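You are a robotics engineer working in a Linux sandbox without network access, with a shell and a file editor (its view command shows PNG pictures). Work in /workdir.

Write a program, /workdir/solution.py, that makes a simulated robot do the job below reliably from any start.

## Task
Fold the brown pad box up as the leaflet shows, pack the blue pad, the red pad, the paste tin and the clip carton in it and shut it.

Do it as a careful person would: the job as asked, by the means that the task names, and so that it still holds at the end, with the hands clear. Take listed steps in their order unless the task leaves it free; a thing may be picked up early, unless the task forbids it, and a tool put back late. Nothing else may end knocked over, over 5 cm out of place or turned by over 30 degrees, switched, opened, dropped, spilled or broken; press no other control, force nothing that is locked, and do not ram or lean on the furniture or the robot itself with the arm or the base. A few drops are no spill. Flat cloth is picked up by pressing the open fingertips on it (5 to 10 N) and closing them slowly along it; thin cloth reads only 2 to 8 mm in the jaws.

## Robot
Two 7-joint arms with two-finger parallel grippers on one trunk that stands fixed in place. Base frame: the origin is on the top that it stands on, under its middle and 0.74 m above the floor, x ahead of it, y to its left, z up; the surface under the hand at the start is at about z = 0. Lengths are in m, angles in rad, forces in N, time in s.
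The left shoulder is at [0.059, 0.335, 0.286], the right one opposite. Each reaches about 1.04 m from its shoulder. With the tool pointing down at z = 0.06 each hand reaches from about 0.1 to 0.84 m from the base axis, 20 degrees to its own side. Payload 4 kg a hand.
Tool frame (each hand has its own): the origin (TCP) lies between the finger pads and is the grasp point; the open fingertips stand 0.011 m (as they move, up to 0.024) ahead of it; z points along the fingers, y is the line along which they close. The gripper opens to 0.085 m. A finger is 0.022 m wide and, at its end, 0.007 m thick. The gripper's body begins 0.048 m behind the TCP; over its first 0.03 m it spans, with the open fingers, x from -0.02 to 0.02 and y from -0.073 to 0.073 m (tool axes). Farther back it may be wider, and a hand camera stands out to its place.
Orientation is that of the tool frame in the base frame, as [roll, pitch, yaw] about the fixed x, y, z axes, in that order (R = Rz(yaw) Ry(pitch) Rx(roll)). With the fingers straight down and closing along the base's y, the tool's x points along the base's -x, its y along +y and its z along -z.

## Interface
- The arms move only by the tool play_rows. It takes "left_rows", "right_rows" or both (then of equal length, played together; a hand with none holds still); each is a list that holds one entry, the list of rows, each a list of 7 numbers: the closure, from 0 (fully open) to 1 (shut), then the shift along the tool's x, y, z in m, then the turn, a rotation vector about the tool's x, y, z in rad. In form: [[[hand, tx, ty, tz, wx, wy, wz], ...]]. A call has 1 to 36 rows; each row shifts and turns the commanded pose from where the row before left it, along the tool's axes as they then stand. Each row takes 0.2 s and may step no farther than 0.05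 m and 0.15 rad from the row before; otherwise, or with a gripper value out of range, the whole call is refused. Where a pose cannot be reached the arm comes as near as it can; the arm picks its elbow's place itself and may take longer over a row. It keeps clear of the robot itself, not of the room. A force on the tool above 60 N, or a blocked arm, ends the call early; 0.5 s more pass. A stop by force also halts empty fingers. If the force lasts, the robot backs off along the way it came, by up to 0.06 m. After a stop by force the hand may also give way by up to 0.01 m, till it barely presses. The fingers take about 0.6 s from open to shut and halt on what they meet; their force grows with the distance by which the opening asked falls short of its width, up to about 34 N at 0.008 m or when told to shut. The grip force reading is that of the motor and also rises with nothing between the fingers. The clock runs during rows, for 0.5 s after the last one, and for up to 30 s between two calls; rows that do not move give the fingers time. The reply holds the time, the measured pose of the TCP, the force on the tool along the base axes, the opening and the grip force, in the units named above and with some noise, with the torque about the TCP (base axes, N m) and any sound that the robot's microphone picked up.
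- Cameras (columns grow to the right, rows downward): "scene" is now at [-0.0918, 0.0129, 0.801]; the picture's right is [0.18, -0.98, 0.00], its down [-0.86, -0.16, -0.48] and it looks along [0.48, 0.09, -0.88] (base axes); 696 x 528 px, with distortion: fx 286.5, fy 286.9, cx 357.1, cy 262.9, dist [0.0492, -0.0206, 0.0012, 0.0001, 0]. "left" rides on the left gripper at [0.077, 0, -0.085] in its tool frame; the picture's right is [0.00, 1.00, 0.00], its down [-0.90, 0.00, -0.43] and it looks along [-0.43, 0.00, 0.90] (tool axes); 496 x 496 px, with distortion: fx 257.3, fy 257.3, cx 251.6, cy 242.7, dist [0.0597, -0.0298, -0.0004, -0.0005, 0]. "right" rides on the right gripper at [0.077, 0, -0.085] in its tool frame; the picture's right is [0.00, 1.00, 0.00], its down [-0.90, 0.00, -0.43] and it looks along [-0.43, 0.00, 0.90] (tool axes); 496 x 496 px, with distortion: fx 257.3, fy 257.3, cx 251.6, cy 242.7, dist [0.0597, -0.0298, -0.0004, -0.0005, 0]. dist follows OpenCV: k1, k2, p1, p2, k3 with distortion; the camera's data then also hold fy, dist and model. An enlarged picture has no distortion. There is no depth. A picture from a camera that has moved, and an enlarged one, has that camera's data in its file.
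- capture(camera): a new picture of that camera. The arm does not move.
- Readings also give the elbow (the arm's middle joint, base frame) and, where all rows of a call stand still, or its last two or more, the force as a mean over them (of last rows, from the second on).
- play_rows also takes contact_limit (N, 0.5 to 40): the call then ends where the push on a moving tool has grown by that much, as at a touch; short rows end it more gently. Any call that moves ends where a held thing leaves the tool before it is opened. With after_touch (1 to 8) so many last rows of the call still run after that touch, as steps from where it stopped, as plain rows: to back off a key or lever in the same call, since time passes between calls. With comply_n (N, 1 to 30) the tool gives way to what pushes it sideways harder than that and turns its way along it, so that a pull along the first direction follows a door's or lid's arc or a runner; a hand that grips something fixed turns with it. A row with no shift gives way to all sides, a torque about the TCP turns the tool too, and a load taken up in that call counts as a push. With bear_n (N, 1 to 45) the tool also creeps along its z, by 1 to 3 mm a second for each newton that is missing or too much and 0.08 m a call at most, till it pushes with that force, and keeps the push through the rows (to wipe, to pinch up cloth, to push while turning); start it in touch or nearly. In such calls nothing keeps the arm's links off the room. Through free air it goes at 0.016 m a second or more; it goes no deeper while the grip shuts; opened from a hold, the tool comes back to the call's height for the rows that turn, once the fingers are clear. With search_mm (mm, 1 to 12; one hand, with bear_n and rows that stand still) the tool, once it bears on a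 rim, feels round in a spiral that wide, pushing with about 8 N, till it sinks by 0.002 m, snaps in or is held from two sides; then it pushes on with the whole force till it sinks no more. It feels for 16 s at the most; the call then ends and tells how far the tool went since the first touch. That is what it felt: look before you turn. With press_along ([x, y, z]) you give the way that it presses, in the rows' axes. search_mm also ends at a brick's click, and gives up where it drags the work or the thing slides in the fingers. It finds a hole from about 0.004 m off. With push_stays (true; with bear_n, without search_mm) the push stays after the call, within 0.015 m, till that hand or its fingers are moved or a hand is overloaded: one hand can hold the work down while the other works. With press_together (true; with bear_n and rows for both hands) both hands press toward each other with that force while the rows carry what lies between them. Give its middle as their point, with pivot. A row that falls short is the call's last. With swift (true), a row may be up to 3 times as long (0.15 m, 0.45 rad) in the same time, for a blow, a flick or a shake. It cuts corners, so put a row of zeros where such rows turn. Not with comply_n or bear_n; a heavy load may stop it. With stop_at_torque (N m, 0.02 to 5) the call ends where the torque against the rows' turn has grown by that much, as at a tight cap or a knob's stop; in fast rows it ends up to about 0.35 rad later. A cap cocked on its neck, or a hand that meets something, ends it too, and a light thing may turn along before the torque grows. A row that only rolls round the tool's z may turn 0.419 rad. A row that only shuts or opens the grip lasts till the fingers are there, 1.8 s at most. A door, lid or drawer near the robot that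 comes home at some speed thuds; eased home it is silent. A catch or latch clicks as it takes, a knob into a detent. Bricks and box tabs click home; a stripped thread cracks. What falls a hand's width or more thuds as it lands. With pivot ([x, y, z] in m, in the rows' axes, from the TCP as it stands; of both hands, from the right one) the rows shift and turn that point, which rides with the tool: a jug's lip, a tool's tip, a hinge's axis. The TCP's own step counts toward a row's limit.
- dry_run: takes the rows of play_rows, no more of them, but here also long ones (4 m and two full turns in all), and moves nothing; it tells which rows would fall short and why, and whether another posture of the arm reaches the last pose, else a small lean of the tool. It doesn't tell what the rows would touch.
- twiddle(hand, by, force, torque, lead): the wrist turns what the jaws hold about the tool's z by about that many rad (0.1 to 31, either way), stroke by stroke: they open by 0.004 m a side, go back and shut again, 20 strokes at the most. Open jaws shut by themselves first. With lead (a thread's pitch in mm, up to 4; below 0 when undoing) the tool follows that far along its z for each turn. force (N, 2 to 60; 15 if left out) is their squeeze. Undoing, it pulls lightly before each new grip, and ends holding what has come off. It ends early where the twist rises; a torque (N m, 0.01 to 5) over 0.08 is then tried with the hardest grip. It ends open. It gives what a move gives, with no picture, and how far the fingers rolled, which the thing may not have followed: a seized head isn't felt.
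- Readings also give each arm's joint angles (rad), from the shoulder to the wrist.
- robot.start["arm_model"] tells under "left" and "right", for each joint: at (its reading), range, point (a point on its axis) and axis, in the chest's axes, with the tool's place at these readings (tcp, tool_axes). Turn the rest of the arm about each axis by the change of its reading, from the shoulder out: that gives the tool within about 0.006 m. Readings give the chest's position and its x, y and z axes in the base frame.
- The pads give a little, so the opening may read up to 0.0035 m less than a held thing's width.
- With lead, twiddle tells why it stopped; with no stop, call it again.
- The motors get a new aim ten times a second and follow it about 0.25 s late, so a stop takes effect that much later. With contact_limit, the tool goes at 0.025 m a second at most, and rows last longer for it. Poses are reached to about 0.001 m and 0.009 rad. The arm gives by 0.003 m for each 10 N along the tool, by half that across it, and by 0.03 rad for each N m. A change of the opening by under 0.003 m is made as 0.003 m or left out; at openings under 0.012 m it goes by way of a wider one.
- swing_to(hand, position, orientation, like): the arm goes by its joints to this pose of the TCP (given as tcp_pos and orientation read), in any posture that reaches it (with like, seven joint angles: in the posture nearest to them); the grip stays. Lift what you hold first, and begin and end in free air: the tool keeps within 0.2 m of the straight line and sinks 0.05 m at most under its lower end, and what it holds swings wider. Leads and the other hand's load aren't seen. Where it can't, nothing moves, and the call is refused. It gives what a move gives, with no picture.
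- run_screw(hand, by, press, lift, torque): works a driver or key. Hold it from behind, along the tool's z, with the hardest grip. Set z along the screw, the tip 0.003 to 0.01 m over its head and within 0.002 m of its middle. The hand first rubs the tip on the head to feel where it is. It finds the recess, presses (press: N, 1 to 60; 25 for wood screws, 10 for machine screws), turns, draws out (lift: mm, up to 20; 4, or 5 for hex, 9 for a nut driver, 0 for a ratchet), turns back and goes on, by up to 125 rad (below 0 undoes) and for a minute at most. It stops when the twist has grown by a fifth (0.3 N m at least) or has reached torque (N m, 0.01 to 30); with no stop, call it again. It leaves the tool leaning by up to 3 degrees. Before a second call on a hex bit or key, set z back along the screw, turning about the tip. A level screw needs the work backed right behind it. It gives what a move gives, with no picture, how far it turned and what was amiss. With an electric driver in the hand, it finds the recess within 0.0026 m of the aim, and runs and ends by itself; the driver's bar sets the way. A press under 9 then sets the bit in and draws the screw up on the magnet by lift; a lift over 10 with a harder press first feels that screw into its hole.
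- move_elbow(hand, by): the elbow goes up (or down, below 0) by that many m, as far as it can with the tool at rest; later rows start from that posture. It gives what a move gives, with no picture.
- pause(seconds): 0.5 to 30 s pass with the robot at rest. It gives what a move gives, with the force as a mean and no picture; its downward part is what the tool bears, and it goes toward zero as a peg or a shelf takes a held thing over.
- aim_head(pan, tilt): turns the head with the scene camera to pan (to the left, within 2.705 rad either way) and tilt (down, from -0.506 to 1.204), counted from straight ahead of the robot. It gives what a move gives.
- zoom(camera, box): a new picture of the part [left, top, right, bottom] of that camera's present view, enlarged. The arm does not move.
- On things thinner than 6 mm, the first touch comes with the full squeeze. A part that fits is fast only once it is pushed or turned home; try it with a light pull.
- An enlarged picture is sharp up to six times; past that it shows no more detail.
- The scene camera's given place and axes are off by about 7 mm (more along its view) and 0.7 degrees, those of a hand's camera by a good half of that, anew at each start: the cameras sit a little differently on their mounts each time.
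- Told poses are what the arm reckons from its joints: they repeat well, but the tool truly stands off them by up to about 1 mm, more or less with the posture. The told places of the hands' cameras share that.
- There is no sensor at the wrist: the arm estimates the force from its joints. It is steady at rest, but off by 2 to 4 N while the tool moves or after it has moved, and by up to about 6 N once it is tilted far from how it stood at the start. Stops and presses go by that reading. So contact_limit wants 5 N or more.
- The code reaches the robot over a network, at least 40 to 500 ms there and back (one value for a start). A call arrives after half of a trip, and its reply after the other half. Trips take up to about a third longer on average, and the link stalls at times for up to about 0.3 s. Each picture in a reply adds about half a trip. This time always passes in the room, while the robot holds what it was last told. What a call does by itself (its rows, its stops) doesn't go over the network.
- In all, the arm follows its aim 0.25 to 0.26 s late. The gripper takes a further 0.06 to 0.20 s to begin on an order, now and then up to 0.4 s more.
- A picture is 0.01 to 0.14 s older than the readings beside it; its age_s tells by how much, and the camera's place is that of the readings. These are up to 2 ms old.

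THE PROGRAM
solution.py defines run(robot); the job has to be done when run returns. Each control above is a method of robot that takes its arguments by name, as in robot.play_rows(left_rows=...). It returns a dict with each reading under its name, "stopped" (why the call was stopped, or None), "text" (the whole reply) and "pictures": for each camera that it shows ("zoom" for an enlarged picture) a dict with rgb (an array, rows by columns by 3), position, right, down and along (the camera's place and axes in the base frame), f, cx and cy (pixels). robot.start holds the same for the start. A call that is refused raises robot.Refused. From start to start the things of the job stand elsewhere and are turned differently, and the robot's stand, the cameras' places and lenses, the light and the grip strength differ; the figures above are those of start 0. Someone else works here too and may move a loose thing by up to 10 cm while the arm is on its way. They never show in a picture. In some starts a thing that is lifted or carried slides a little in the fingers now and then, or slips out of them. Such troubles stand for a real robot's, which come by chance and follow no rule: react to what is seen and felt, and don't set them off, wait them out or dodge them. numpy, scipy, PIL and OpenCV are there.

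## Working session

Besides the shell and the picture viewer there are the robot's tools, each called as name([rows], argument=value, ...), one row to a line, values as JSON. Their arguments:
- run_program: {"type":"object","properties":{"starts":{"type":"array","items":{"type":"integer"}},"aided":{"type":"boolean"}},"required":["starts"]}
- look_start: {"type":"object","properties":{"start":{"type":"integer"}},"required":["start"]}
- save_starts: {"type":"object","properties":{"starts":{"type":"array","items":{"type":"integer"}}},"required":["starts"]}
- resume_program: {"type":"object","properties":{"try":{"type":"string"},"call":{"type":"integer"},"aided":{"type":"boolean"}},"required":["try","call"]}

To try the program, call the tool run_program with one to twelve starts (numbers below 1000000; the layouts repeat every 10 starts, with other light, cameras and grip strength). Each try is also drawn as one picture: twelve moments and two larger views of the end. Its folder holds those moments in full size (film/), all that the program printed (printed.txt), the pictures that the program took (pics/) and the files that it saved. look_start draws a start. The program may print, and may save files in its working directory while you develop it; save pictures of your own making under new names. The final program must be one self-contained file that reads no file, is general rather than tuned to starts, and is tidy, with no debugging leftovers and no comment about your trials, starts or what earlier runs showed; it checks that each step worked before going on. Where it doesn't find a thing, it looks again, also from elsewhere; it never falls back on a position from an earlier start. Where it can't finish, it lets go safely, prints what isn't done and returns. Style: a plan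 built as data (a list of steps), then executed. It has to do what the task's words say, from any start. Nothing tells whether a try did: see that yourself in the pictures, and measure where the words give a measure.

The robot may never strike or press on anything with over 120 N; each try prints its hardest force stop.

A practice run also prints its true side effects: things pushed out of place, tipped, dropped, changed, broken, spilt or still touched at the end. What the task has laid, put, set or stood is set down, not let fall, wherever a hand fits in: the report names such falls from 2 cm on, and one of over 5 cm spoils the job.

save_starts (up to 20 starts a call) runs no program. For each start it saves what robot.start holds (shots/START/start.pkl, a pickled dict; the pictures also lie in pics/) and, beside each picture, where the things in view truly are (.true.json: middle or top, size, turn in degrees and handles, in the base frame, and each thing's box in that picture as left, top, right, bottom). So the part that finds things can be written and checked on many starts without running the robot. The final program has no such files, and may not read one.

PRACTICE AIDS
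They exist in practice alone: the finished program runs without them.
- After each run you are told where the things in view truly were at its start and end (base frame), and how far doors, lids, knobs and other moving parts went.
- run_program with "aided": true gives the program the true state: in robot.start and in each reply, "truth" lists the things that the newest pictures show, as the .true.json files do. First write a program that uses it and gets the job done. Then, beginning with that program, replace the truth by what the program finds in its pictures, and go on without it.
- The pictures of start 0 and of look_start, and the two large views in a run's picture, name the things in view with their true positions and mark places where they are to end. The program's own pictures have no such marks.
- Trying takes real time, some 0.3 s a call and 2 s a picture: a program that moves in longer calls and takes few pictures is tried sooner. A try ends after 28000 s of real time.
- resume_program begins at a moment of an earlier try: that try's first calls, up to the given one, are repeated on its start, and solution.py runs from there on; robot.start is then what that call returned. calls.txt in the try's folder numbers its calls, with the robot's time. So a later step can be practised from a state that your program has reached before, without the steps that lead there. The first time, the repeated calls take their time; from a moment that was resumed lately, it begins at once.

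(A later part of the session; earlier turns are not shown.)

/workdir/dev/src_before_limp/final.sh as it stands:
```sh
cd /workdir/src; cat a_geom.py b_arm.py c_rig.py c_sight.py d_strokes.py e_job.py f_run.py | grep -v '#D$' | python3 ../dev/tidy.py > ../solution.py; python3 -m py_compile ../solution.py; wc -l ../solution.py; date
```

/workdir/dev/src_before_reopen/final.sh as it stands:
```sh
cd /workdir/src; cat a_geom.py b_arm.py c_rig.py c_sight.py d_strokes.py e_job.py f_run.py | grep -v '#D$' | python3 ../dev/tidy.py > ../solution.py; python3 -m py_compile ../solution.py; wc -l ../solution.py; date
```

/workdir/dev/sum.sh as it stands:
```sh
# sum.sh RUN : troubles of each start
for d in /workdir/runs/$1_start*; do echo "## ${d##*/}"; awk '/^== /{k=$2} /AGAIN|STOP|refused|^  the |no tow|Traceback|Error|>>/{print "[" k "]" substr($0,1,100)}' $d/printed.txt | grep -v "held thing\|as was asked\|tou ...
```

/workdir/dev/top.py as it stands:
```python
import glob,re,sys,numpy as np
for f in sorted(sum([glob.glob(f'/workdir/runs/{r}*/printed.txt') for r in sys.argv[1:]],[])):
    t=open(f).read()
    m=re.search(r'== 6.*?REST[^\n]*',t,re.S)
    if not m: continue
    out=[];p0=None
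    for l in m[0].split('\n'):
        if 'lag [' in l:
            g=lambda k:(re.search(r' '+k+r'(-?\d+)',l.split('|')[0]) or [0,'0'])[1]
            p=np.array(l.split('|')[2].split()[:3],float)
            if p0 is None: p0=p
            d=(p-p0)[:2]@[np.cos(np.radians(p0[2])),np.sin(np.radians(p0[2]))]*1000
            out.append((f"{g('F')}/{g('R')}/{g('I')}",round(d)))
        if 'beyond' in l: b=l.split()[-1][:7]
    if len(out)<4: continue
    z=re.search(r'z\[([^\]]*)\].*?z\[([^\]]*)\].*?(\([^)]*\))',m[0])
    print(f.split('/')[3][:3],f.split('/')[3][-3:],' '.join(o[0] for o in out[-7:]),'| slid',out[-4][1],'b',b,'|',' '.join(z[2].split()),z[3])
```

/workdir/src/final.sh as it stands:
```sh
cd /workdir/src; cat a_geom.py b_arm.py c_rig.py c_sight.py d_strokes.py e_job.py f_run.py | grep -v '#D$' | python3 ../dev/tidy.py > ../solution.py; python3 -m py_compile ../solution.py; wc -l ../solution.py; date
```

run_program(starts=[182,183,184,186,188,189], aided=true)

```text
start 182: the program ran to its end; ended at 1090 s after 663 calls; force stops 0; side effects: none; picture: runs/091_start182/film.png
truly, at the start (base frame, m): brown pad box middle [0.294, -0.037, 0.002], turned 79.0 degrees; blue pad middle [0.418, 0.28, 0.021], turned 90.0 degrees; brown pad box inside top [0.293, -0.037, 0.003], turned 79.0 degrees; red pad middle [0.341, 0.283, 0.021], turned 85.0 degrees; paste tin middle [0.261, 0.285, 0.023], turned 96.0 degrees; clip carton middle [0.186, 0.288, 0.023], turned 92.0 degrees; brown pad box front wall middle [0.379, -0.053, 0.002], turned to -0.0 degrees (shut 90.0, open 0.0); brown pad box wall top middle [0.403, -0.058, 0.002], turned to -0.0 degrees (shut 90.0, open 0.0); brown pad box inner wall middle [0.427, -0.062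, 0.002], turned to -0.0 degrees (shut 90.0, open 0.0); brown pad box right front ear middle [0.407, 0.085, 0.002], turned to -0.0 degrees (shut 90.0, open 0.0); brown pad box right side middle [0.32, 0.101, 0.002], turned to 0.0 degrees (shut 90.0, open 0.0); brown pad box back wall middle [0.21, -0.021, 0.002], turned to -0.0 degrees (shut 90.0, open 0.0); brown pad box right back ear middle [0.237, 0.117, 0.002], turned to 0.0 degrees (shut 90.0, open 0.0); brown pad box left front ear middle [0.355, -0.191, 0.002], turned to -0.0 degrees (shut 90.0, open 0.0); brown pad box left side middle [0.268, -0.175, 0.002], turned to 0.0 degrees (shut 90.0, open 0.0); brown pad box lid middle [0.131, -0.006, 0.002], turned to -0.0 degrees (shut 90.0, open 0.0)
truly, at the end (base frame, m): brown pad box middle [0.392, -0.201, 0.002], turned 45.0 degrees; brown pad box left front ear middle [0.37, -0.309, 0.023], turned to 89.5 degrees (shut 90.0, open 0.0); brown pad box wall top middle [0.435, -0.244, 0.045], turned to 80.9 degrees (shut 90.0, open 0.0); brown pad box left lid wing middle [0.309, -0.278, 0.03], turned to 95.9 degrees (shut 90.0, open 0.0); brown pad box left side middle [0.308, -0.285, 0.023], turned to 89.1 degrees (shut 90.0, open 0.0); brown pad box lid flap middle [0.429, -0.238, 0.029], turned to 87.2 degrees (shut 90.0, open 0.0); brown pad box front wall middle [0.437, -0.246, 0.023], turned to 89.4 degrees (shut 90.0, open 0.0); brown pad box inner wall middle [0.432, -0.241, 0.025], turned to 98.1 degrees (shut 90.0, open 0.0); brown pad box back wall middle [0.345, -0.155, 0.023], turned to 87.0 degrees (shut 90.0, open 0.0); brown pad box lid middle [0.387, -0.196, 0.046], turned to 92.0 degrees (shut 90.0, open 0.0); brown pad box right lid wing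 middle [0.468, -0.118, 0.03], turned to 96.0 degrees (shut 90.0, open 0.0); brown pad box right side middle [0.476, -0.116, 0.023], turned to 89.5 degrees (shut 90.0, open 0.0); brown pad box left back ear middle [0.282, -0.225, 0.023], turned to 89.3 degrees (shut 90.0, open 0.0); pad kit board middle [0.301, 0.284, 0.006], turned 88.0 degrees; beige shorts middle [0.222, -0.629, 0.036], its own corners (two of the hem, then the upper outer ends) [[0.272, -0.641, 0.001], [0.266, -0.524, 0.001], [0.156, -0.511, 0.004], [0.134, -0.66, 0.002]], the middle of its top edge [0.202, -0.553, 0.001], 17% lying open
truly, parts that move: brown pad box front wall turns from 90 (shut) to 0 (open) degrees: -0 at the start, -0.1 to 92.5 on the way, 89.4 at the end; brown pad box wall top turns from 90 (shut) to 0 (open) degrees: -0 at the start, -0.1 to 119.7 on the way, 80.9 at the end; brown pad box inner wall turns from 90 (shut) to 0 (open) degrees: -0 at the start, -6.8 to 108.7 on the way, 98.1 at the end; brown pad box right front ear turns from 90 (shut) to 0 (open) degrees: -0 at the start, -73 to 156.4 on the way, 89.5 at the end; brown pad box right side turns from 90 (shut) to 0 (open) degrees: 0 at the start, 0 to 159.4 on the way, 89.5 at the end; brown pad box back wall turns from 90 (shut) to 0 (open) degrees: -0 at the start, -0.2 to 90.6 on the way, 87 at the end; brown pad box right back ear turns from 90 (shut) to 0 (open) degrees: 0 at the start, -73 to 163.7 on the way, 89.2 at the end; brown pad box left front ear turns from 90 (shut) to 0 (open) degrees: -0 at the start, -60 to 145.8 on the way, 89.5 at the end
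 -2  3] w0 | 0.397 -0.206 -44 #645 1045s
  fold1885 B86 L70 T101 | lag [4 0 1] F [ 8 -1  4] w0 | 0.397 -0.206 -44 #646 1046s
  fold1885 B86 L74 T102 | lag [5 0 1] F [7 0 3] w0 | 0.397 -0.206 -44 #647 1048s
  fold1885 B86 L78 T104 | lag [4 0 1] F [ 7 -1  2] w0 | 0.397 -0.206 -44 #648 1049s
  tuck1834 B86 L81 T91 | lag [1 0 3] F [-2  2  4] w0 | 0.392 -0.201 -44 #650 1052s
  tuck1837 B87 L92 T88 | lag [2 0 3] F [1 0 4] w0 | 0.392 -0.201 -44 #652 1054s
  tuck1839 B87 L92 T87 | lag [ 0 -1  0] F [-2 -1 -1] w0 | 0.392 -0.201 -44 #653 1058s
   SEE 0.73 err [ 0.8  1.9 -0.8] moved 0.009 | [86, 94, 87, 101, 97] 305 | [86, 94, 51, 60, 98] 317 | [85, 95, 51, 57, 98] 312 | [85, 95, 53, 101, 94] 308 | [86, 94, 53, 60, 84] 325 #658
  REST    B87 L92 T87 | lag [ 0 -1  0] F [-2  0  0] w0 | 0.392 -0.201 -44 #658 1060s
   SEE 0.73 err [-1.3  1.2  1.1] moved 0.003 #663
  END     F89 R81 I98 B87 L92 T87 lS90 rS89 lfe90 rfe90 lbe89 rbe89 lW96 rW96 | lag [0 0 0] F [-1 -1 -2] w0 | 0.392 -0.201 -46 #663 1089s
---------------------------------------------------------------------------------------------------------------------------------------------------------------------------------------------------------------------------------------------------------------------------------------------------------------------------------------------------------------------------------------------------------------------------------------------------------------------------------------------------------------------------------------------------------------------------------------------------------------------------------------------------------------------------------------------------------------------------------------------------------------------------------------------------------------------------------------------------------------------------------------------------------------------------------------------------------------------------------------------------------------------------------------------------------------------------------------------------------------------------------------------------------------------------------------------------------------------------------------------------------------------------------------------------------------------------------------------------------------------------------------------------------------------------------------------------------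---------------------------------------------------------------------------------------------------

start 183: the program ran to its end; ended at 1595 s after 869 calls; force stops 0; side effects: none; picture: runs/091_start183/film.png
truly, at the start (base frame, m): brown pad box middle [0.077, -0.127, 0.002], turned 51.0 degrees; blue pad middle [0.344, -0.049, 0.021], turned 51.0 degrees; brown pad box inside top [0.075, -0.126, 0.003], turned 51.0 degrees; red pad middle [0.286, 0.001, 0.021], turned 46.0 degrees; paste tin middle [0.226, 0.053, 0.023], turned 57.0 degrees; clip carton middle [0.169, 0.102, 0.023], turned 53.0 degrees; brown pad box inner wall middle [0.182, -0.212, 0.002], turned to -0.0 degrees (shut 90.0, open 0.0); pad kit board middle [0.256, 0.027, 0.006], turned 49.0 degrees; brown pad box wall top middle [0.163, -0.197, 0.002], turned to -0.0 degrees (shut 90.0, open 0.0); brown pad box right front ear middle [0.233, -0.073, 0.002], turned to -0.0 degrees (shut 90.0, open 0.0); brown pad box front wall middle [0.144, -0.181, 0.002], turned to -0.0 degrees (shut 90.0, open 0.0)
truly, at the end (base frame, m): brown pad box middle [-0.18, -0.225, 0.002], turned 90.0 degrees; brown pad box inside top [-0.182, -0.225, 0.003], turned 90.0 degrees; beige shorts middle [-0.429, -0.531, 0.036], its own corners (two of the hem, then the upper outer ends) [[-0.403, -0.575, 0.001], [-0.323, -0.488, 0.001], [-0.392, -0.401, 0.004], [-0.513, -0.491, 0.002]], the middle of its top edge [-0.39, -0.464, 0.001], 17% lying open; brown pad box left lid wing middle [-0.184, -0.339, 0.027], turned to 90.7 degrees (shut 90.0, open 0.0); brown pad box left side middle [-0.179, -0.344, 0.023], turned to 89.4 degrees (shut 90.0, open 0.0); pad kit board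 middle [0.256, 0.027, 0.006], turned 49.0 degrees; brown pad box right front ear middle [-0.12, -0.132, 0.023], turned to 89.5 degrees (shut 90.0, open 0.0); brown pad box wall top middle [-0.119, -0.224, 0.045], turned to 81.3 degrees (shut 90.0, open 0.0); brown pad box lid middle [-0.187, -0.225, 0.043], turned to 94.3 degrees (shut 90.0, open 0.0); brown pad box front wall middle [-0.116, -0.224, 0.023], turned to 89.4 degrees (shut 90.0, open 0.0); brown pad box inner wall middle [-0.123, -0.224, 0.025], turned to 97.7 degrees (shut 90.0, open 0.0); brown pad box right side middle [-0.181, -0.106, 0.023], turned to 89.8 degrees (shut 90.0, open 0.0); brown pad box back wall middle [-0.245, -0.225, 0.023], turned to 87.2 degrees (shut 90.0, open 0.0); brown pad box right lid wing middle [-0.186, -0.112, 0.027], turned to 97.0 degrees (shut 90.0, open 0.0); brown pad box lid flap middle [-0.128, -0.224, 0.024], turned to 85.2 degrees (shut 90.0, open 0.0)
truly, parts that move: brown pad box inner wall turns from 90 (shut) to 0 (open) degrees: -0 at the start, -7.3 to 109 on the way, 97.7 at the end; brown pad box wall top turns from 90 (shut) to 0 (open) degrees: -0 at the start, -0 to 123.1 on the way, 81.3 at the end; brown pad box right front ear turns from 90 (shut) to 0 (open) degrees: -0 at the start, -45.7 to 146.6 on the way, 89.5 at the end; brown pad box front wall turns from 90 (shut) to 0 (open) degrees: -0 at the start, -0 to 93.1 on the way, 89.4 at the end; brown pad box left front ear turns from 90 (shut) to 0 (open) degrees: -0 at the start, -69.6 to 149.9 on the way, 89.5 at the end; brown pad box right side turns from 90 (shut) to 0 (open) degrees: 0 at the start, 0 to 152.7 on the way, 89.8 at the end; brown pad box right back ear turns from 90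 (shut) to 0 (open) degrees: 0 at the start, -52.2 to 164.1 on the way, 89.3 at the end; brown pad box back wall turns from 90 (shut) to 0 (open) degrees: -0 at the start, -0.3 to 90.6 on the way, 87.2 at the end
 -0.224 0 #849 1544s
  fold1885 B88 L66 T96 | lag [ 3 -1  1] F [7 0 4] w0 | -0.174 -0.224 0 #850 1545s
  fold1885 B87 L71 T97 | lag [4 0 1] F [ 7 -1  5] w0 | -0.174 -0.224 0 #851 1546s
  fold1885 B86 L76 T97 | lag [ 6 -1  1] F [7 0 3] w0 | -0.173 -0.224 0 #852 1548s
  fold1885 B86 L80 T99 | lag [ 6 -1  1] F [9 1 4] w0 | -0.173 -0.225 0 #853 1549s
  tuck1834 B86 L82 T91 | lag [0 0 2] F [-1  1  4] w0 | -0.180 -0.225 0 #855 1552s
  tuck1837 B87 L94 T85 | lag [0 0 1] F [2 1 4] w0 | -0.180 -0.225 0 #857 1555s
  tuck1839 B87 L94 T85 | lag [-1  0  0] F [ 1  0 -2] w0 | -0.180 -0.225 0 #858 1558s
   SEE 0.78 err [-0.3 -0.7  0.1] moved 0.010 | [89, 93, 87, 105, 95] 427 | [91, 91, 66, 81, 60] 435 | [90, 93, 86, 81, 87] 435 | [89, 94, 79, 82, 95] 416 | [89, 93, 63, 94, 95] 441 #863
  REST    B87 L94 T85 | lag [0 0 0] F [ 0  0 -2] w0 | -0.180 -0.225 0 #863 1561s
  END     F89 R81 I98 B87 L94 T85 lS90 rS89 lfe90 rfe90 lbe89 rbe89 lW97 rW91 | lag [0 0 0] F [ 0 -2 -2] w0 | -0.180 -0.225 0 #869 1593s
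------------------------------------------------------------------------------------------------------------------------------------------------------------------------------------------------------------------------------------------------------------------------------------------------------------------------------------------------------------------------------------------------------------------------------------------------------------------------------------------------------------------------------------------------------------------------------------------------------------------------------------------------------------------------------------------------------------------------------------------------------------------------------------------------------------------------------------------------------------------------------------------------------------------------------------------------------------------------------------------------------------------------------------------------------------------------------------------------------------------------------------------------------------------------------------------------------------------------------------------------------------------------------------------------------------------------------------------------------------------------------------------------------------------------------------------------------------------------------------------------------------------------------------------------------------

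start 184: the program ran to its end; ended at 1493 s after 816 calls; force stops 0; side effects: none; picture: runs/091_start184/film.png
truly, at the start (base frame, m): brown pad box middle [0.264, -0.018, 0.002], turned 92.0 degrees; blue pad middle [0.43, 0.238, 0.021], turned 89.0 degrees; brown pad box inside top [0.262, -0.018, 0.003], turned 92.0 degrees; red pad middle [0.353, 0.242, 0.021], turned 84.0 degrees; paste tin middle [0.274, 0.246, 0.023], turned 95.0 degrees; clip carton middle [0.199, 0.249, 0.023], turned 91.0 degrees; brown pad box wall top middle [0.374, -0.015, 0.002], turned to -0.0 degrees (shut 90.0, open 0.0); brown pad box inner wall middle [0.399, -0.014, 0.002], turned to -0.0 degrees (shut 90.0, open 0.0); brown pad box front wall middle [0.35, -0.015, 0.002], turned to -0.0 degrees (shut 90.0, open 0.0); brown pad box left front ear middle [0.356, -0.156, 0.002], turned to -0.0 degrees (shut 90.0, open 0.0); brown pad box right front ear middle [0.347, 0.125, 0.002], turned to -0.0 degrees (shut 90.0, open 0.0); brown pad box left side middle [0.268, -0.159, 0.002], turned to 0.0 degrees (shut 90.0, open 0.0); brown pad box right side middle [0.259, 0.122, 0.002], turned to 0.0 degrees (shut 90.0, open 0.0); brown pad box back wall middle [0.178, -0.021, 0.002], turned to -0.0 degrees (shut 90.0, open 0.0); pad kit board middle [0.314, 0.244, 0.006], turned 87.0 degrees; brown pad box left back ear middle [0.183, -0.161, 0.002], turned to 0.0 degrees (shut 90.0, open 0.0)
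truly, at the end (base frame, m): brown pad box middle [0.373, -0.198, 0.002], turned 44.0 degrees; brown pad box inside top [0.372, -0.197, 0.003], turned 44.0 degrees; brown pad box left front ear middle [0.349, -0.306, 0.023], turned to 89.5 degrees (shut 90.0, open 0.0); brown pad box wall top middle [0.416, -0.243, 0.045], turned to 80.9 degrees (shut 90.0, open 0.0); brown pad box lid flap middle [0.41, -0.236, 0.032], turned to 88.1 degrees (shut 90.0, open 0.0); brown pad box front wall middle [0.418, -0.245, 0.023], turned to 89.4 degrees (shut 90.0, open 0.0); brown pad box left lid wing middle [0.289, -0.274, 0.031], turned to 96.4 degrees (shut 90.0, open 0.0); brown pad box inner wall middle [0.413, -0.24, 0.025], turned to 98.1 degrees (shut 90.0, open 0.0); brown pad box left side middle [0.287, -0.281, 0.023], turned to 89.8 degrees (shut 90.0, open 0.0); brown pad box back wall middle [0.328, -0.151, 0.023], turned to 86.9 degrees (shut 90.0, open 0.0); brown pad box right lid wing middle [0.452, -0.118, 0.031], turned to 96.5 degrees (shut 90.0, open 0.0); brown pad box lid middle [0.368, -0.193, 0.047], turned to 90.9 degrees (shut 90.0, open 0.0); pad kit board middle [0.314, 0.244, 0.006], turned 87.0 degrees; brown pad box right side middle [0.459, -0.116, 0.023], turned to 89.8 degrees (shut 90.0, open 0.0); beige shorts middle [0.222, -0.629, 0.036], its own corners (two of the hem, then the upper outer ends) [[0.272, -0.641, 0.001], [0.266, -0.524, 0.001], [0.156, -0.511, 0.004], [0.134, -0.66, 0.002]], the middle of its top edge [0.202, -0.553, 0.001], 17% lying open; brown pad box left back ear middle [0.263, -0.22, 0.023], turned to 89.3 degrees (shut 90.0, open 0.0)
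truly, parts that move: brown pad box wall top turns from 90 (shut) to 0 (open) degrees: -0 at the start, -0.1 to 121.3 on the way, 80.9 at the end; brown pad box inner wall turns from 90 (shut) to 0 (open) degrees: -0 at the start, -5.3 to 109.6 on the way, 98.1 at the end; brown pad box front wall turns from 90 (shut) to 0 (open) degrees: -0 at the start, -0.1 to 92.5 on the way, 89.4 at the end; brown pad box left front ear turns from 90 (shut) to 0 (open) degrees: -0 at the start, -60.7 to 147.1 on the way, 89.5 at the end; brown pad box right front ear turns from 90 (shut) to 0 (open) degrees: -0 at the start, -71.8 to 156.1 on the way, 89.5 at the end; brown pad box left side turns from 90 (shut) to 0 (open) degrees: 0 at the start, 0 to 157.3 on the way, 89.8 at the end; brown pad box right side turns from 90 (shut) to 0 (open) degrees: 0 at the start, 0 to 159.1 on the way, 89.8 at the end; brown pad box back wall turns from 90 (shut) to 0 (open) degrees: -0 at the start, -0.2 to 90.6 on the way, 86.9 at the end
 w0 | 0.377 -0.203 -45 #797 1440s
  fold1885 B89 L63 T98 | lag [ 3 -1  2] F [ 4 -1  3] w0 | 0.377 -0.203 -45 #798 1441s
  fold1885 B87 L69 T100 | lag [3 0 2] F [ 7 -1  3] w0 | 0.377 -0.203 -45 #799 1442s
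  fold1885 B86 L74 T100 | lag [ 4 -1  2] F [6 1 3] w0 | 0.377 -0.203 -45 #800 1444s
  fold1885 B86 L78 T103 | lag [4 0 2] F [5 4 3] w0 | 0.377 -0.203 -45 #801 1445s
  tuck1834 B86 L81 T91 | lag [0 0 2] F [-2  0  4] w0 | 0.373 -0.198 -45 #803 1448s
  tuck1837 B87 L91 T88 | lag [2 0 4] F [ 2 -1  4] w0 | 0.373 -0.198 -47 #805 1452s
  tuck1839 B87 L91 T88 | lag [ 0 -1 -1] F [ 2 -1 -1] w0 | 0.373 -0.198 -47 #806 1456s
   SEE 0.75 err [1.4 1.  0.5] moved 0.008 | [91, 88, 61, 87, 95] 335 | [87, 93, 54, 55, 95] 361 | [87, 93, 54, 59, 94] 364 | [87, 93, 54, 67, 94] 362 #811
  REST    B87 L91 T88 | lag [ 0 -1 -1] F [ 1 -1 -2] w0 | 0.373 -0.198 -47 #811 1458s
  END     F89 R81 I98 B87 L91 T88 lS90 rS90 lfe90 rfe90 lbe89 rbe89 lW96 rW96 | lag [0 0 0] F [ 1  0 -1] w0 | 0.373 -0.198 -47 #816 1490s
------------------------------------------------------------------------------------------------------------------------------------------------------------------------------------------------------------------------------------------------------------------------------------------------------------------------------------------------------------------------------------------------------------------------------------------------------------------------------------------------------------------------------------------------------------------------------------------------------------------------------------------------------------------------------------------------------------------------------------------------------------------------------------------------------------------------------------------------------------------------------------------------------------------------------------------------------------------------------------------------------------------------------------------------------------------------------------------------------------------------------------------------------------------------------------------------------------------------------------------------------------------------------------------------------------------------------------------------------------------------------------------------------------------------------------------------------------------------------------------------------------------------------------------------------------

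start 186: the program ran to its end; ended at 1083 s after 647 calls; force stops 0; side effects: none; picture: runs/091_start186/film.png
truly, at the start (base frame, m): brown pad box middle [0.272, -0.043, 0.002], turned 106.0 degrees; blue pad middle [0.43, 0.229, 0.021], turned 88.0 degrees; brown pad box inside top [0.271, -0.043, 0.003], turned 106.0 degrees; red pad middle [0.353, 0.234, 0.021], turned 83.0 degrees; paste tin middle [0.274, 0.239, 0.023], turned 94.0 degrees; clip carton middle [0.199, 0.243, 0.023], turned 90.0 degrees; brown pad box wall top middle [0.379, -0.012, 0.002], turned to -0.0 degrees (shut 90.0, open 0.0); brown pad box inner wall middle [0.402, -0.005, 0.002], turned to -0.0 degrees (shut 90.0, open 0.0); brown pad box front wall middle [0.355, -0.019, 0.002], turned to -0.0 degrees (shut 90.0, open 0.0); brown pad box right front ear middle [0.317, 0.117, 0.002], turned to -0.0 degrees (shut 90.0, open 0.0); brown pad box right side middle [0.233, 0.092, 0.002], turned to 0.0 degrees (shut 90.0, open 0.0); brown pad box left front ear middle [0.396, -0.153, 0.002], turned to -0.0 degrees (shut 90.0, open 0.0); brown pad box back wall middle [0.19, -0.067, 0.002], turned to -0.0 degrees (shut 90.0, open 0.0); brown pad box left side middle [0.311, -0.178, 0.002], turned to 0.0 degrees (shut 90.0, open 0.0); pad kit board middle [0.314, 0.236, 0.006], turned 86.0 degrees; brown pad box right back ear middle [0.151, 0.068, 0.002], turned to 0.0 degrees (shut 90.0, open 0.0)
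truly, at the end (base frame, m): brown pad box middle [0.392, -0.208, 0.002], turned 46.0 degrees; brown pad box inside top [0.391, -0.207, 0.003], turned 46.0 degrees; brown pad box left front ear middle [0.371, -0.316, 0.023], turned to 89.5 degrees (shut 90.0, open 0.0); brown pad box wall top middle [0.435, -0.251, 0.045], turned to 81.1 degrees (shut 90.0, open 0.0); pad kit board middle [0.314, 0.236, 0.006], turned 86.0 degrees; brown pad box left lid wing middle [0.31, -0.286, 0.03], turned to 96.4 degrees (shut 90.0, open 0.0); brown pad box left side middle [0.308, -0.293, 0.023], turned to 89.8 degrees (shut 90.0, open 0.0); brown pad box lid flap middle [0.429, -0.245, 0.03], turned to 87.4 degrees (shut 90.0, open 0.0); brown pad box front wall middle [0.438, -0.253, 0.023], turned to 89.4 degrees (shut 90.0, open 0.0); brown pad box inner wall middle [0.433, -0.248, 0.025], turned to 97.9 degrees (shut 90.0, open 0.0); brown pad box lid middle [0.387, -0.203, 0.046], turned to 91.7 degrees (shut 90.0, open 0.0); brown pad box right back ear middle [0.415, -0.098, 0.023], turned to 89.3 degrees (shut 90.0, open 0.0); brown pad box left back ear middle [0.282, -0.233, 0.023], turned to 89.3 degrees (shut 90.0, open 0.0); beige shorts middle [0.222, -0.629, 0.036], its own corners (two of the hem, then the upper outer ends) [[0.272, -0.641, 0.001], [0.266, -0.524, 0.001], [0.156, -0.511, 0.004], [0.134, -0.66, 0.002]], the middle of its top edge [0.202, -0.553, 0.001], 17% lying open; brown pad box right lid wing middle [0.468, -0.125, 0.03], turned to 96.4 degrees (shut 90.0, open 0.0); brown pad box right side middle [0.475, -0.123, 0.023], turned to 89.3 degrees (shut 90.0, open 0.0)
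truly, parts that move: brown pad box wall top turns from 90 (shut) to 0 (open) degrees: -0 at the start, -0.2 to 122.7 on the way, 81.1 at the end; brown pad box inner wall turns from 90 (shut) to 0 (open) degrees: -0 at the start, -6.4 to 109.3 on the way, 97.9 at the end; brown pad box front wall turns from 90 (shut) to 0 (open) degrees: -0 at the start, -0 to 92.3 on the way, 89.4 at the end; brown pad box right front ear turns from 90 (shut) to 0 (open) degrees: -0 at the start, -73 to 149.3 on the way, 89.5 at the end; brown pad box right side turns from 90 (shut) to 0 (open) degrees: 0 at the start, 0 to 159.5 on the way, 89.3 at the end; brown pad box left front ear turns from 90 (shut) to 0 (open) degrees: -0 at the start, -59.9 to 147.3 on the way, 89.5 at the end; brown pad box back wall turns from 90 (shut) to 0 (open) degrees: -0 at the start, -0.2 to 90.6 on the way, 86.9 at the end; brown pad box left side turns from 90 (shut) to 0 (open) degrees: 0 at the start, 0 to 157.2 on the way, 89.8 at the end
 T87 | lag [2 0 1] F [ 4 -1  1] w0 | 0.395 -0.212 -44 #626 1028s
  fold1885 B89 L65 T96 | lag [3 0 2] F [ 6 -1  2] w0 | 0.395 -0.212 -44 #627 1030s
  fold1885 B87 L71 T98 | lag [4 0 1] F [ 6 -1  2] w0 | 0.395 -0.212 -44 #628 1031s
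  fold1885 B86 L75 T98 | lag [5 0 2] F [ 6 -1  1] w0 | 0.395 -0.212 -44 #629 1032s
  fold1885 B85 L79 T98 | lag [5 0 2] F [7 0 1] w0 | 0.395 -0.212 -44 #630 1033s
  tuck1834 B86 L82 T91 | lag [1 1 2] F [-1  3  2] w0 | 0.392 -0.208 -44 #632 1036s
  tuck1837 B87 L92 T88 | lag [2 0 4] F [1 2 2] w0 | 0.392 -0.208 -44 #634 1039s
  tuck1839 B87 L92 T87 | lag [0 0 0] F [-1  3 -1] w0 | 0.392 -0.208 -44 #635 1042s
   SEE 0.77 err [-1.2  0.1 -0.6] moved 0.007 | [90, 91, 87, 102, 96] 386 | [90, 90, 60, 61, 96] 408 | [90, 90, 57, 102, 84] 394 #640
  REST    B87 L92 T87 | lag [-1  0  0] F [-1  2 -2] w0 | 0.392 -0.208 -44 #640 1044s
  END     F89 R81 I98 B87 L92 T87 lS89 rS90 lfe90 rfe90 lbe89 rbe89 lW96 rW96 | lag [ 0  0 -1] F [-2  4 -2] w0 | 0.392 -0.208 -45 #647 1082s
------------------------------------------------------------------------------------------------------------------------------------------------------------------------------------------------------------------------------------------------------------------------------------------------------------------------------------------------------------------------------------------------------------------------------------------------------------------------------------------------------------------------------------------------------------------------------------------------------------------------------------------------------------------------------------------------------------------------------------------------------------------------------------------------------------------------------------------------------------------------------------------------------------------------------------------------------------------------------------------------------------------------------------------------------------------------------------------------------------------------------------------------------------------------------------------------------------------------------------------------------------------------------------------------------------------------------------------------------------------------------------------------------------------------------------------------------------------------------------------------------------------------------------------------------------

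start 188: the program ran to its end; ended at 1996 s after 1013 calls; force stops 0; side effects: none; picture: runs/091_start188/film.png
truly, at the start (base frame, m): brown pad box middle [0.072, -0.135, 0.002], turned 48.0 degrees; blue pad middle [0.359, -0.025, 0.021], turned 52.0 degrees; brown pad box inside top [0.071, -0.134, 0.003], turned 48.0 degrees; red pad middle [0.3, 0.024, 0.021], turned 47.0 degrees; paste tin middle [0.239, 0.075, 0.023], turned 58.0 degrees; clip carton middle [0.181, 0.123, 0.023], turned 54.0 degrees; pad kit board middle [0.27, 0.05, 0.006], turned 50.0 degrees; brown pad box right front ear middle [0.232, -0.09, 0.002], turned to -0.0 degrees (shut 90.0, open 0.0); brown pad box inner wall middle [0.172, -0.226, 0.002], turned to -0.0 degrees (shut 90.0, open 0.0); brown pad box wall top middle [0.154, -0.209, 0.002], turned to -0.0 degrees (shut 90.0, open 0.0); brown pad box front wall middle [0.136, -0.193, 0.002], turned to -0.0 degrees (shut 90.0, open 0.0); brown pad box right side middle [0.167, -0.031, 0.002], turned to 0.0 degrees (shut 90.0, open 0.0)
truly, at the end (base frame, m): brown pad box middle [-0.158, -0.232, 0.002], turned 120.0 degrees; brown pad box inside top [-0.16, -0.233, 0.003], turned 120.0 degrees; brown pad box right back ear middle [-0.258, -0.181, 0.023], turned to 89.3 degrees (shut 90.0, open 0.0); brown pad box lid middle [-0.164, -0.236, 0.043], turned to 93.9 degrees (shut 90.0, open 0.0); brown pad box back wall middle [-0.215, -0.265, 0.023], turned to 87.2 degrees (shut 90.0, open 0.0); brown pad box right lid wing middle [-0.218, -0.137, 0.028], turned to 96.7 degrees (shut 90.0, open 0.0); brown pad box right side middle [-0.218, -0.129, 0.023], turned to 89.7 degrees (shut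 90.0, open 0.0); brown pad box wall top middle [-0.105, -0.202, 0.045], turned to 81.1 degrees (shut 90.0, open 0.0); brown pad box lid flap middle [-0.112, -0.206, 0.025], turned to 85.6 degrees (shut 90.0, open 0.0); brown pad box right front ear middle [-0.151, -0.122, 0.023], turned to 89.5 degrees (shut 90.0, open 0.0); brown pad box inner wall middle [-0.109, -0.204, 0.025], turned to 97.8 degrees (shut 90.0, open 0.0); brown pad box front wall middle [-0.102, -0.2, 0.023], turned to 89.4 degrees (shut 90.0, open 0.0); brown pad box left lid wing middle [-0.106, -0.332, 0.028], turned to 98.3 degrees (shut 90.0, open 0.0); pad kit board middle [0.27, 0.05, 0.006], turned 50.0 degrees; brown pad box left side middle [-0.099, -0.336, 0.023], turned to 89.8 degrees (shut 90.0, open 0.0); beige shorts middle [-0.429, -0.531, 0.036], its own corners (two of the hem, then the upper outer ends) [[-0.403, -0.575, 0.001], [-0.322, -0.488, 0.001], [-0.392, -0.401, 0.004], [-0.513, -0.491, 0.002]], the middle of its top edge [-0.39, -0.464, 0.001], 17% lying open
truly, parts that move: brown pad box right front ear turns from 90 (shut) to 0 (open) degrees: -0 at the start, -72.9 to 147.9 on the way, 89.5 at the end; brown pad box inner wall turns from 90 (shut) to 0 (open) degrees: -0 at the start, -4 to 108.7 on the way, 97.8 at the end; brown pad box wall top turns from 90 (shut) to 0 (open) degrees: -0 at the start, -0 to 121 on the way, 81.1 at the end; brown pad box front wall turns from 90 (shut) to 0 (open) degrees: -0 at the start, -0.1 to 92.8 on the way, 89.4 at the end; brown pad box right side turns from 90 (shut) to 0 (open) degrees: 0 at the start, 0 to 159.4 on the way, 89.7 at the end; brown pad box back wall turns from 90 (shut) to 0 (open) degrees: -0 at the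 start, -0.2 to 90.6 on the way, 87.2 at the end; brown pad box lid turns from 90 (shut) to 0 (open) degrees: -0 at the start, -1.8 to 93.9 on the way, 93.9 at the end; brown pad box right back ear turns from 90 (shut) to 0 (open) degrees: 0 at the start, -72.9 to 162 on the way, 89.3 at the end
.152 -0.228 30 #994 1944s
  fold1885 B89 L65 T99 | lag [4 0 1] F [9 0 2] w0 | -0.152 -0.228 30 #995 1945s
  fold1885 B88 L70 T108 | lag [ 5 -1  1] F [11  0  2] w0 | -0.152 -0.228 30 #996 1947s
  fold1885 B88 L74 T111 | lag [ 5 -1  1] F [10  0  1] w0 | -0.152 -0.228 30 #997 1948s
  fold1885 B87 L79 T112 | lag [ 6 -1  1] F [11  1  2] w0 | -0.152 -0.228 30 #998 1950s
  tuck1834 B86 L84 T91 | lag [1 1 2] F [0 2 7] w0 | -0.158 -0.232 30 #1000 1953s
  tuck1837 B87 L94 T86 | lag [1 0 1] F [0 0 5] w0 | -0.158 -0.232 30 #1002 1957s
  tuck1839 B87 L94 T86 | lag [0 0 1] F [-1  0 -1] w0 | -0.158 -0.232 30 #1003 1960s
   SEE 0.77 err [-1.8 -1.8 -0.5] moved 0.008 | [91, 90, 88, 108, 109] 310 | [91, 91, 71, 92, 37] 330 | [93, 87, 76, 112, 45] 320 | [91, 90, 72, 112, 108] 317 #1008
  REST    B87 L94 T86 | lag [0 0 0] F [-2  0  0] w0 | -0.158 -0.232 30 #1008 1963s
  END     F89 R81 I98 B87 L94 T86 lS90 rS90 lfe90 rfe90 lbe89 rbe89 lW97 rW99 | lag [0 0 0] F [ 0  0 -1] w0 | -0.158 -0.232 30 #1013 1994s
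------------------------------------------------------------------------------------------------------------------------------------------------------------------------------------------------------------------------------------------------------------------------------------------------------------------------------------------------------------------------------------------------------------------------------------------------------------------------------------------------------------------------------------------------------------------------------------------------------------------------------------------------------------------------------------------------------------------------------------------------------------------------------------------------------------------------------------------------------------------------------------------------------------------------------------------------------------------------------------------------------------------------------------------------------------------------------------------------------------------------------------------------------------------------------------------------------------------------------------------------------------------------------------------------------------------------------------------------------------------------------------------------------------------------------------------------------------------------------------------------------------------------------------------------------------

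start 189: the program ran to its end; ended at 986 s after 649 calls; force stops 0; side effects: none; picture: runs/091_start189/film.png
truly, at the start (base frame, m): brown pad box middle [0.305, -0.03, 0.002], turned 75.0 degrees; blue pad middle [0.431, 0.267, 0.021], turned 99.0 degrees; brown pad box inside top [0.304, -0.029, 0.003], turned 75.0 degrees; red pad middle [0.354, 0.258, 0.021], turned 94.0 degrees; paste tin middle [0.275, 0.248, 0.023], turned 105.0 degrees; clip carton middle [0.201, 0.24, 0.023], turned 101.0 degrees; brown pad box front wall middle [0.388, -0.052, 0.002], turned to -0.0 degrees (shut 90.0, open 0.0); brown pad box right front ear middle [0.426, 0.084, 0.002], turned to -0.0 degrees (shut 90.0, open 0.0); brown pad box wall top middle [0.412, -0.058, 0.002], turned to -0.0 degrees (shut 90.0, open 0.0); brown pad box right side middle [0.341, 0.106, 0.002], turned to 0.0 degrees (shut 90.0, open 0.0); brown pad box inner wall middle [0.436, -0.064, 0.002], turned to -0.0 degrees (shut 90.0, open 0.0); brown pad box back wall middle [0.222, -0.008, 0.002], turned to -0.0 degrees (shut 90.0, open 0.0); brown pad box right back ear middle [0.259, 0.128, 0.002], turned to 0.0 degrees (shut 90.0, open 0.0); brown pad box left front ear middle [0.355, -0.188, 0.002], turned to -0.0 degrees (shut 90.0, open 0.0); brown pad box left side middle [0.27, -0.166, 0.002], turned to 0.0 degrees (shut 90.0, open 0.0); brown pad box lid middle [0.145, 0.012, 0.002], turned to -0.0 degrees (shut 90.0, open 0.0)
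truly, at the end (base frame, m): brown pad box middle [0.389, -0.207, 0.002], turned 44.0 degrees; brown pad box inside top [0.388, -0.206, 0.003], turned 44.0 degrees; brown pad box left front ear middle [0.365, -0.315, 0.024], turned to 89.5 degrees (shut 90.0, open 0.0); brown pad box wall top middle [0.431, -0.252, 0.045], turned to 80.9 degrees (shut 90.0, open 0.0); brown pad box left lid wing middle [0.305, -0.283, 0.031], turned to 94.9 degrees (shut 90.0, open 0.0); brown pad box lid flap middle [0.426, -0.245, 0.032], turned to 88.3 degrees (shut 90.0, open 0.0); brown pad box front wall middle [0.434, -0.254, 0.023], turned to 89.4 degrees (shut 90.0, open 0.0); brown pad box left side middle [0.303, -0.29, 0.023], turned to 88.8 degrees (shut 90.0, open 0.0); brown pad box inner wall middle [0.429, -0.249, 0.025], turned to 98.0 degrees (shut 90.0, open 0.0); brown pad box right back ear middle [0.416, -0.098, 0.023], turned to 89.3 degrees (shut 90.0, open 0.0); brown pad box lid middle [0.384, -0.202, 0.047], turned to 90.7 degrees (shut 90.0, open 0.0); brown pad box back wall middle [0.344, -0.16, 0.023], turned to 86.8 degrees (shut 90.0, open 0.0); pad kit board middle [0.315, 0.253, 0.006], turned 97.0 degrees; brown pad box right lid wing middle [0.468, -0.126, 0.031], turned to 94.8 degrees (shut 90.0, open 0.0); brown pad box left back ear middle [0.278, -0.229, 0.023], turned to 89.3 degrees (shut 90.0, open 0.0); brown pad box right side middle [0.475, -0.125, 0.023], turned to 88.8 degrees (shut 90.0, open 0.0)
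truly, parts that move: brown pad box front wall turns from 90 (shut) to 0 (open) degrees: -0 at the start, -0.1 to 93 on the way, 89.4 at the end; brown pad box right front ear turns from 90 (shut) to 0 (open) degrees: -0 at the start, -70.5 to 153.9 on the way, 89.5 at the end; brown pad box wall top turns from 90 (shut) to 0 (open) degrees: -0 at the start, -0.1 to 122.3 on the way, 80.9 at the end; brown pad box right side turns from 90 (shut) to 0 (open) degrees: 0 at the start, 0 to 158.8 on the way, 88.8 at the end; brown pad box inner wall turns from 90 (shut) to 0 (open) degrees: -0 at the start, -6.3 to 108.4 on the way, 98 at the end; brown pad box back wall turns from 90 (shut) to 0 (open) degrees: -0 at the start, -0.2 to 90.6 on the way, 86.8 at the end; brown pad box right back ear turns from 90 (shut) to 0 (open) degrees: 0 at the start, -70.5 to 161.6 on the way, 89.3 at the end; brown pad box left front ear turns from 90 (shut) to 0 (open) degrees: -0 at the start, -60.4 to 148.3 on the way, 89.5 at the end
ag [2 0 1] F [6 0 3] w0 | 0.393 -0.211 -45 #627 932s
  fold1885 B90 L61 T100 | lag [3 0 2] F [7 1 3] w0 | 0.393 -0.211 -45 #628 932s
  fold1885 B89 L66 T102 | lag [4 0 2] F [8 1 3] w0 | 0.393 -0.211 -45 #629 934s
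  fold1885 B88 L71 T104 | lag [4 0 2] F [8 0 3] w0 | 0.393 -0.211 -45 #630 935s
  fold1885 B88 L75 T106 | lag [4 0 1] F [8 0 2] w0 | 0.393 -0.211 -45 #631 936s
  tuck1834 B86 L81 T91 | lag [0 0 2] F [0 1 3] w0 | 0.389 -0.207 -45 #633 938s
  tuck1837 B87 L91 T88 | lag [2 0 4] F [3 1 4] w0 | 0.389 -0.207 -45 #635 941s
  tuck1839 B87 L91 T88 | lag [ 0 -1  0] F [ 1  0 -1] w0 | 0.389 -0.207 -45 #636 944s
   SEE 0.73 err [ 0.8 -0.1 -1.2] moved 0.008 | [86, 93, 87, 101, 94] 283 | [86, 94, 112, 66, 94] 303 | [86, 94, 111, 59, 97] 308 | [86, 94, 111, 60, 97] 303 #641
  REST    B87 L91 T88 | lag [ 0 -1 -1] F [ 1  0 -1] w0 | 0.389 -0.207 -45 #641 946s
  END     F89 R81 I98 B87 L91 T88 lS89 rS89 lfe90 rfe90 lbe89 rbe89 lW95 rW95 | lag [0 0 0] F [ 3  0 -3] w0 | 0.389 -0.207 -47 #649 985s
------------------------------------------------------------------------------------------------------------------------------------------------------------------------------------------------------------------------------------------------------------------------------------------------------------------------------------------------------------------------------------------------------------------------------------------------------------------------------------------------------------------------------------------------------------------------------------------------------------------------------------------------------------------------------------------------------------------------------------------------------------------------------------------------------------------------------------------------------------------------------------------------------------------------------------------------------------------------------------------------------------------------------------------------------------------------------------------------------------------------------------------------------------------------------------------------------------------------------------------------------------------------------------------------------------------------------------------------------------------------------------------------------------------------------------------------------------------------------------------------------------------------------------------------------------
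```

```bash
cd /workdir; sh dev/sum.sh 091 | grep -v "no tow"; python3 dev/top.py 091 | tail -8; python3 dev/top.py 090 | tail -8; grep -h "packed" runs/091_start*/printed.txt | sed 's/\[/ /' | awk '{printf "%.3f\n", $2}' | sort -n | uniq -c | tr '\n' ';'; echo; sh src/final.sh; python3 dev/lint.py; grep -n "print(\|sys\.\|time\.\|open(\|SABOT\|truth\|pickle" solution.py; sed -n 1,30p solution.py
```

```text
## 091_start182
6 [1] refused swing_to 
6 [16] refused swing_to 
## 091_start183
2 [] >> left hand out of reach, approached as far as the arm can: row (row: the arm would meet th
6 [5] refused swing_to 
1 [16] the clip carton slipped out of the fingers
## 091_start184
6 [1] refused swing_to 
2 [13] the blue pad slipped out of the fingers
1 [16] the clip carton slipped out of the fingers
## 091_start186
6 [1] refused swing_to 
## 091_start188
6 [2] refused swing_to 
6 [8] refused swing_to 
60 [12] refused swing_to 
## 091_start189
6 [1] refused swing_to 
091 182 4/7/7 8/12/12 0/17/0 0/17/0 10/120/10 0/60/2 0/60/2 | slid 2 b 0.00382 | 0. 0. -1. (-0.04, -0.035)
091 183 4/7/6 8/11/10 3/40/15 0/16/0 8/123/9 0/63/1 0/63/1 | slid 1 b 0.00207 | -0. -0.26 -0.97 (-0.04, 0)
091 184 5/7/6 8/12/11 3/43/16 0/18/2 8/121/10 0/62/3 0/62/3 | slid 2 b 0.00388 | 0. 0. -1. (-0.04, -0.035)
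091 186 2/10/10 7/14/13 1/47/15 0/19/0 9/123/9 1/63/1 0/62/1 | slid 3 b 0.00118 | 0.18 -0.18 -0.97 (-0.04, -0.035)
091 188 3/4/4 7/10/9 1/39/18 0/16/5 8/121/13 0/62/6 0/62/6 | slid -4 b -0.0021 | 0.18 -0.18 -0.97 (-0.04, -0.035)
091 189 4/7/6 8/11/10 3/45/15 0/18/1 8/122/10 0/62/2 0/61/2 | slid 2 b 0.00370 | 0. 0. -1. (-0.04, -0.035)
090 170 3/8/8 8/13/12 2/44/15 0/17/0 9/123/9 1/62/1 0/62/1 | slid 1 b 0.00112 | 0.18 -0.18 -0.97 (-0.04, -0.035)
090 171 4/7/7 8/12/11 0/11/-2 0/11/-2 10/118/10 0/60/2 0/60/2 | slid 3 b 0.00389 | 0. 0. -1. (-0.04, -0.035)
090 173 3/7/6 8/11/10 2/42/15 0/17/1 8/122/10 0/63/2 0/63/2 | slid 1 b 0.00217 | -0. -0.26 -0.97 (-0.04, 0)
090 175 3/7/7 9/10/9 2/38/15 0/13/-1 9/123/9 1/62/1 0/62/1 | slid 2 b 0.00289 | -0. -0.26 -0.97 (-0.04, 0)
090 177 4/6/6 9/10/10 4/37/15 0/14/0 8/123/9 0/62/2 0/62/2 | slid 1 b 0.00268 | -0. -0.26 -0.97 (-0.04, 0)
090 178 4/5/5 9/10/9 2/40/17 0/15/3 8/123/11 0/62/4 0/62/4 | slid 2 b 0.00354 | 0.26 -0. -0.97 (-0.04, 0)
      3 -0.034;      2 -0.033;      6 -0.032;      6 -0.031;      5 -0.030;      2 -0.029;      2 0.016;      2 0.017;      4 0.019;      3 0.020;      5 0.021;      4 0.022;      1 0.023;      2 0.024;      1 0.025;
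2625 ../solution.py
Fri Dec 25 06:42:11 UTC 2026
once: ['run']
undefined top name
undefined top panel
undefined top a
undefined top b
undefined top r
undefined top other
attrs never read: set()
1710:class Reopen(Stroke):
1751:    remedies = Reopen(), TuckCrease(back=7, lid=10)
1979:def footprint(name, thing):
2020:        return self.room(footprint(self.name, thing), packed) > -0.002
2026:        shape = np.vstack([footprint(self.name, Thing(np.zeros(3), np.pi / 2)), fingers])
2070:        neighbours = np.vstack([footprint(name, other) for name, other in things.items() if name != self.name]) * [1, 1, 0]
2493:            print(f"  {trouble}")
2621:            print("Done:", remaining.pop(0)[0])
2623:        print(f"Stopped: {trouble}")
2624:        print("Not done:", "; ".join(name for name, _ in remaining))
"""Fold a die-cut mailer box, pack it and shut it with two arms."""
import itertools
import re
from collections import namedtuple

import cv2
import numpy as np
from scipy import fft, ndimage
from scipy.optimize import least_squares
from scipy.spatial import ConvexHull
from scipy.spatial.transform import Rotation

# ---------------------------------------------------------------- geometry

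AHEAD, LEFT, UP = np.eye(3)
HANDS = ("left", "right")
OTHER = {"left": "right", "right": "left"}
rad = np.deg2rad
norm = np.linalg.norm


class Failed(Exception):
    """A step could not be done."""


class Stuck(Failed):
    """One try at a step went wrong."""


def unit(v):
```

```bash
cd /workdir; cp solution.py dev/final_v2.py; rm -rf dev/src_v2; cp -r src dev/src_v2; ls runs | grep -c "start2[01][0-9]"; ls runs | grep "start20[6-9]\|start21"; md5sum solution.py
```

```text
23
056_start21
a2cafefcdb8594f500303d396cc53750  solution.py
```

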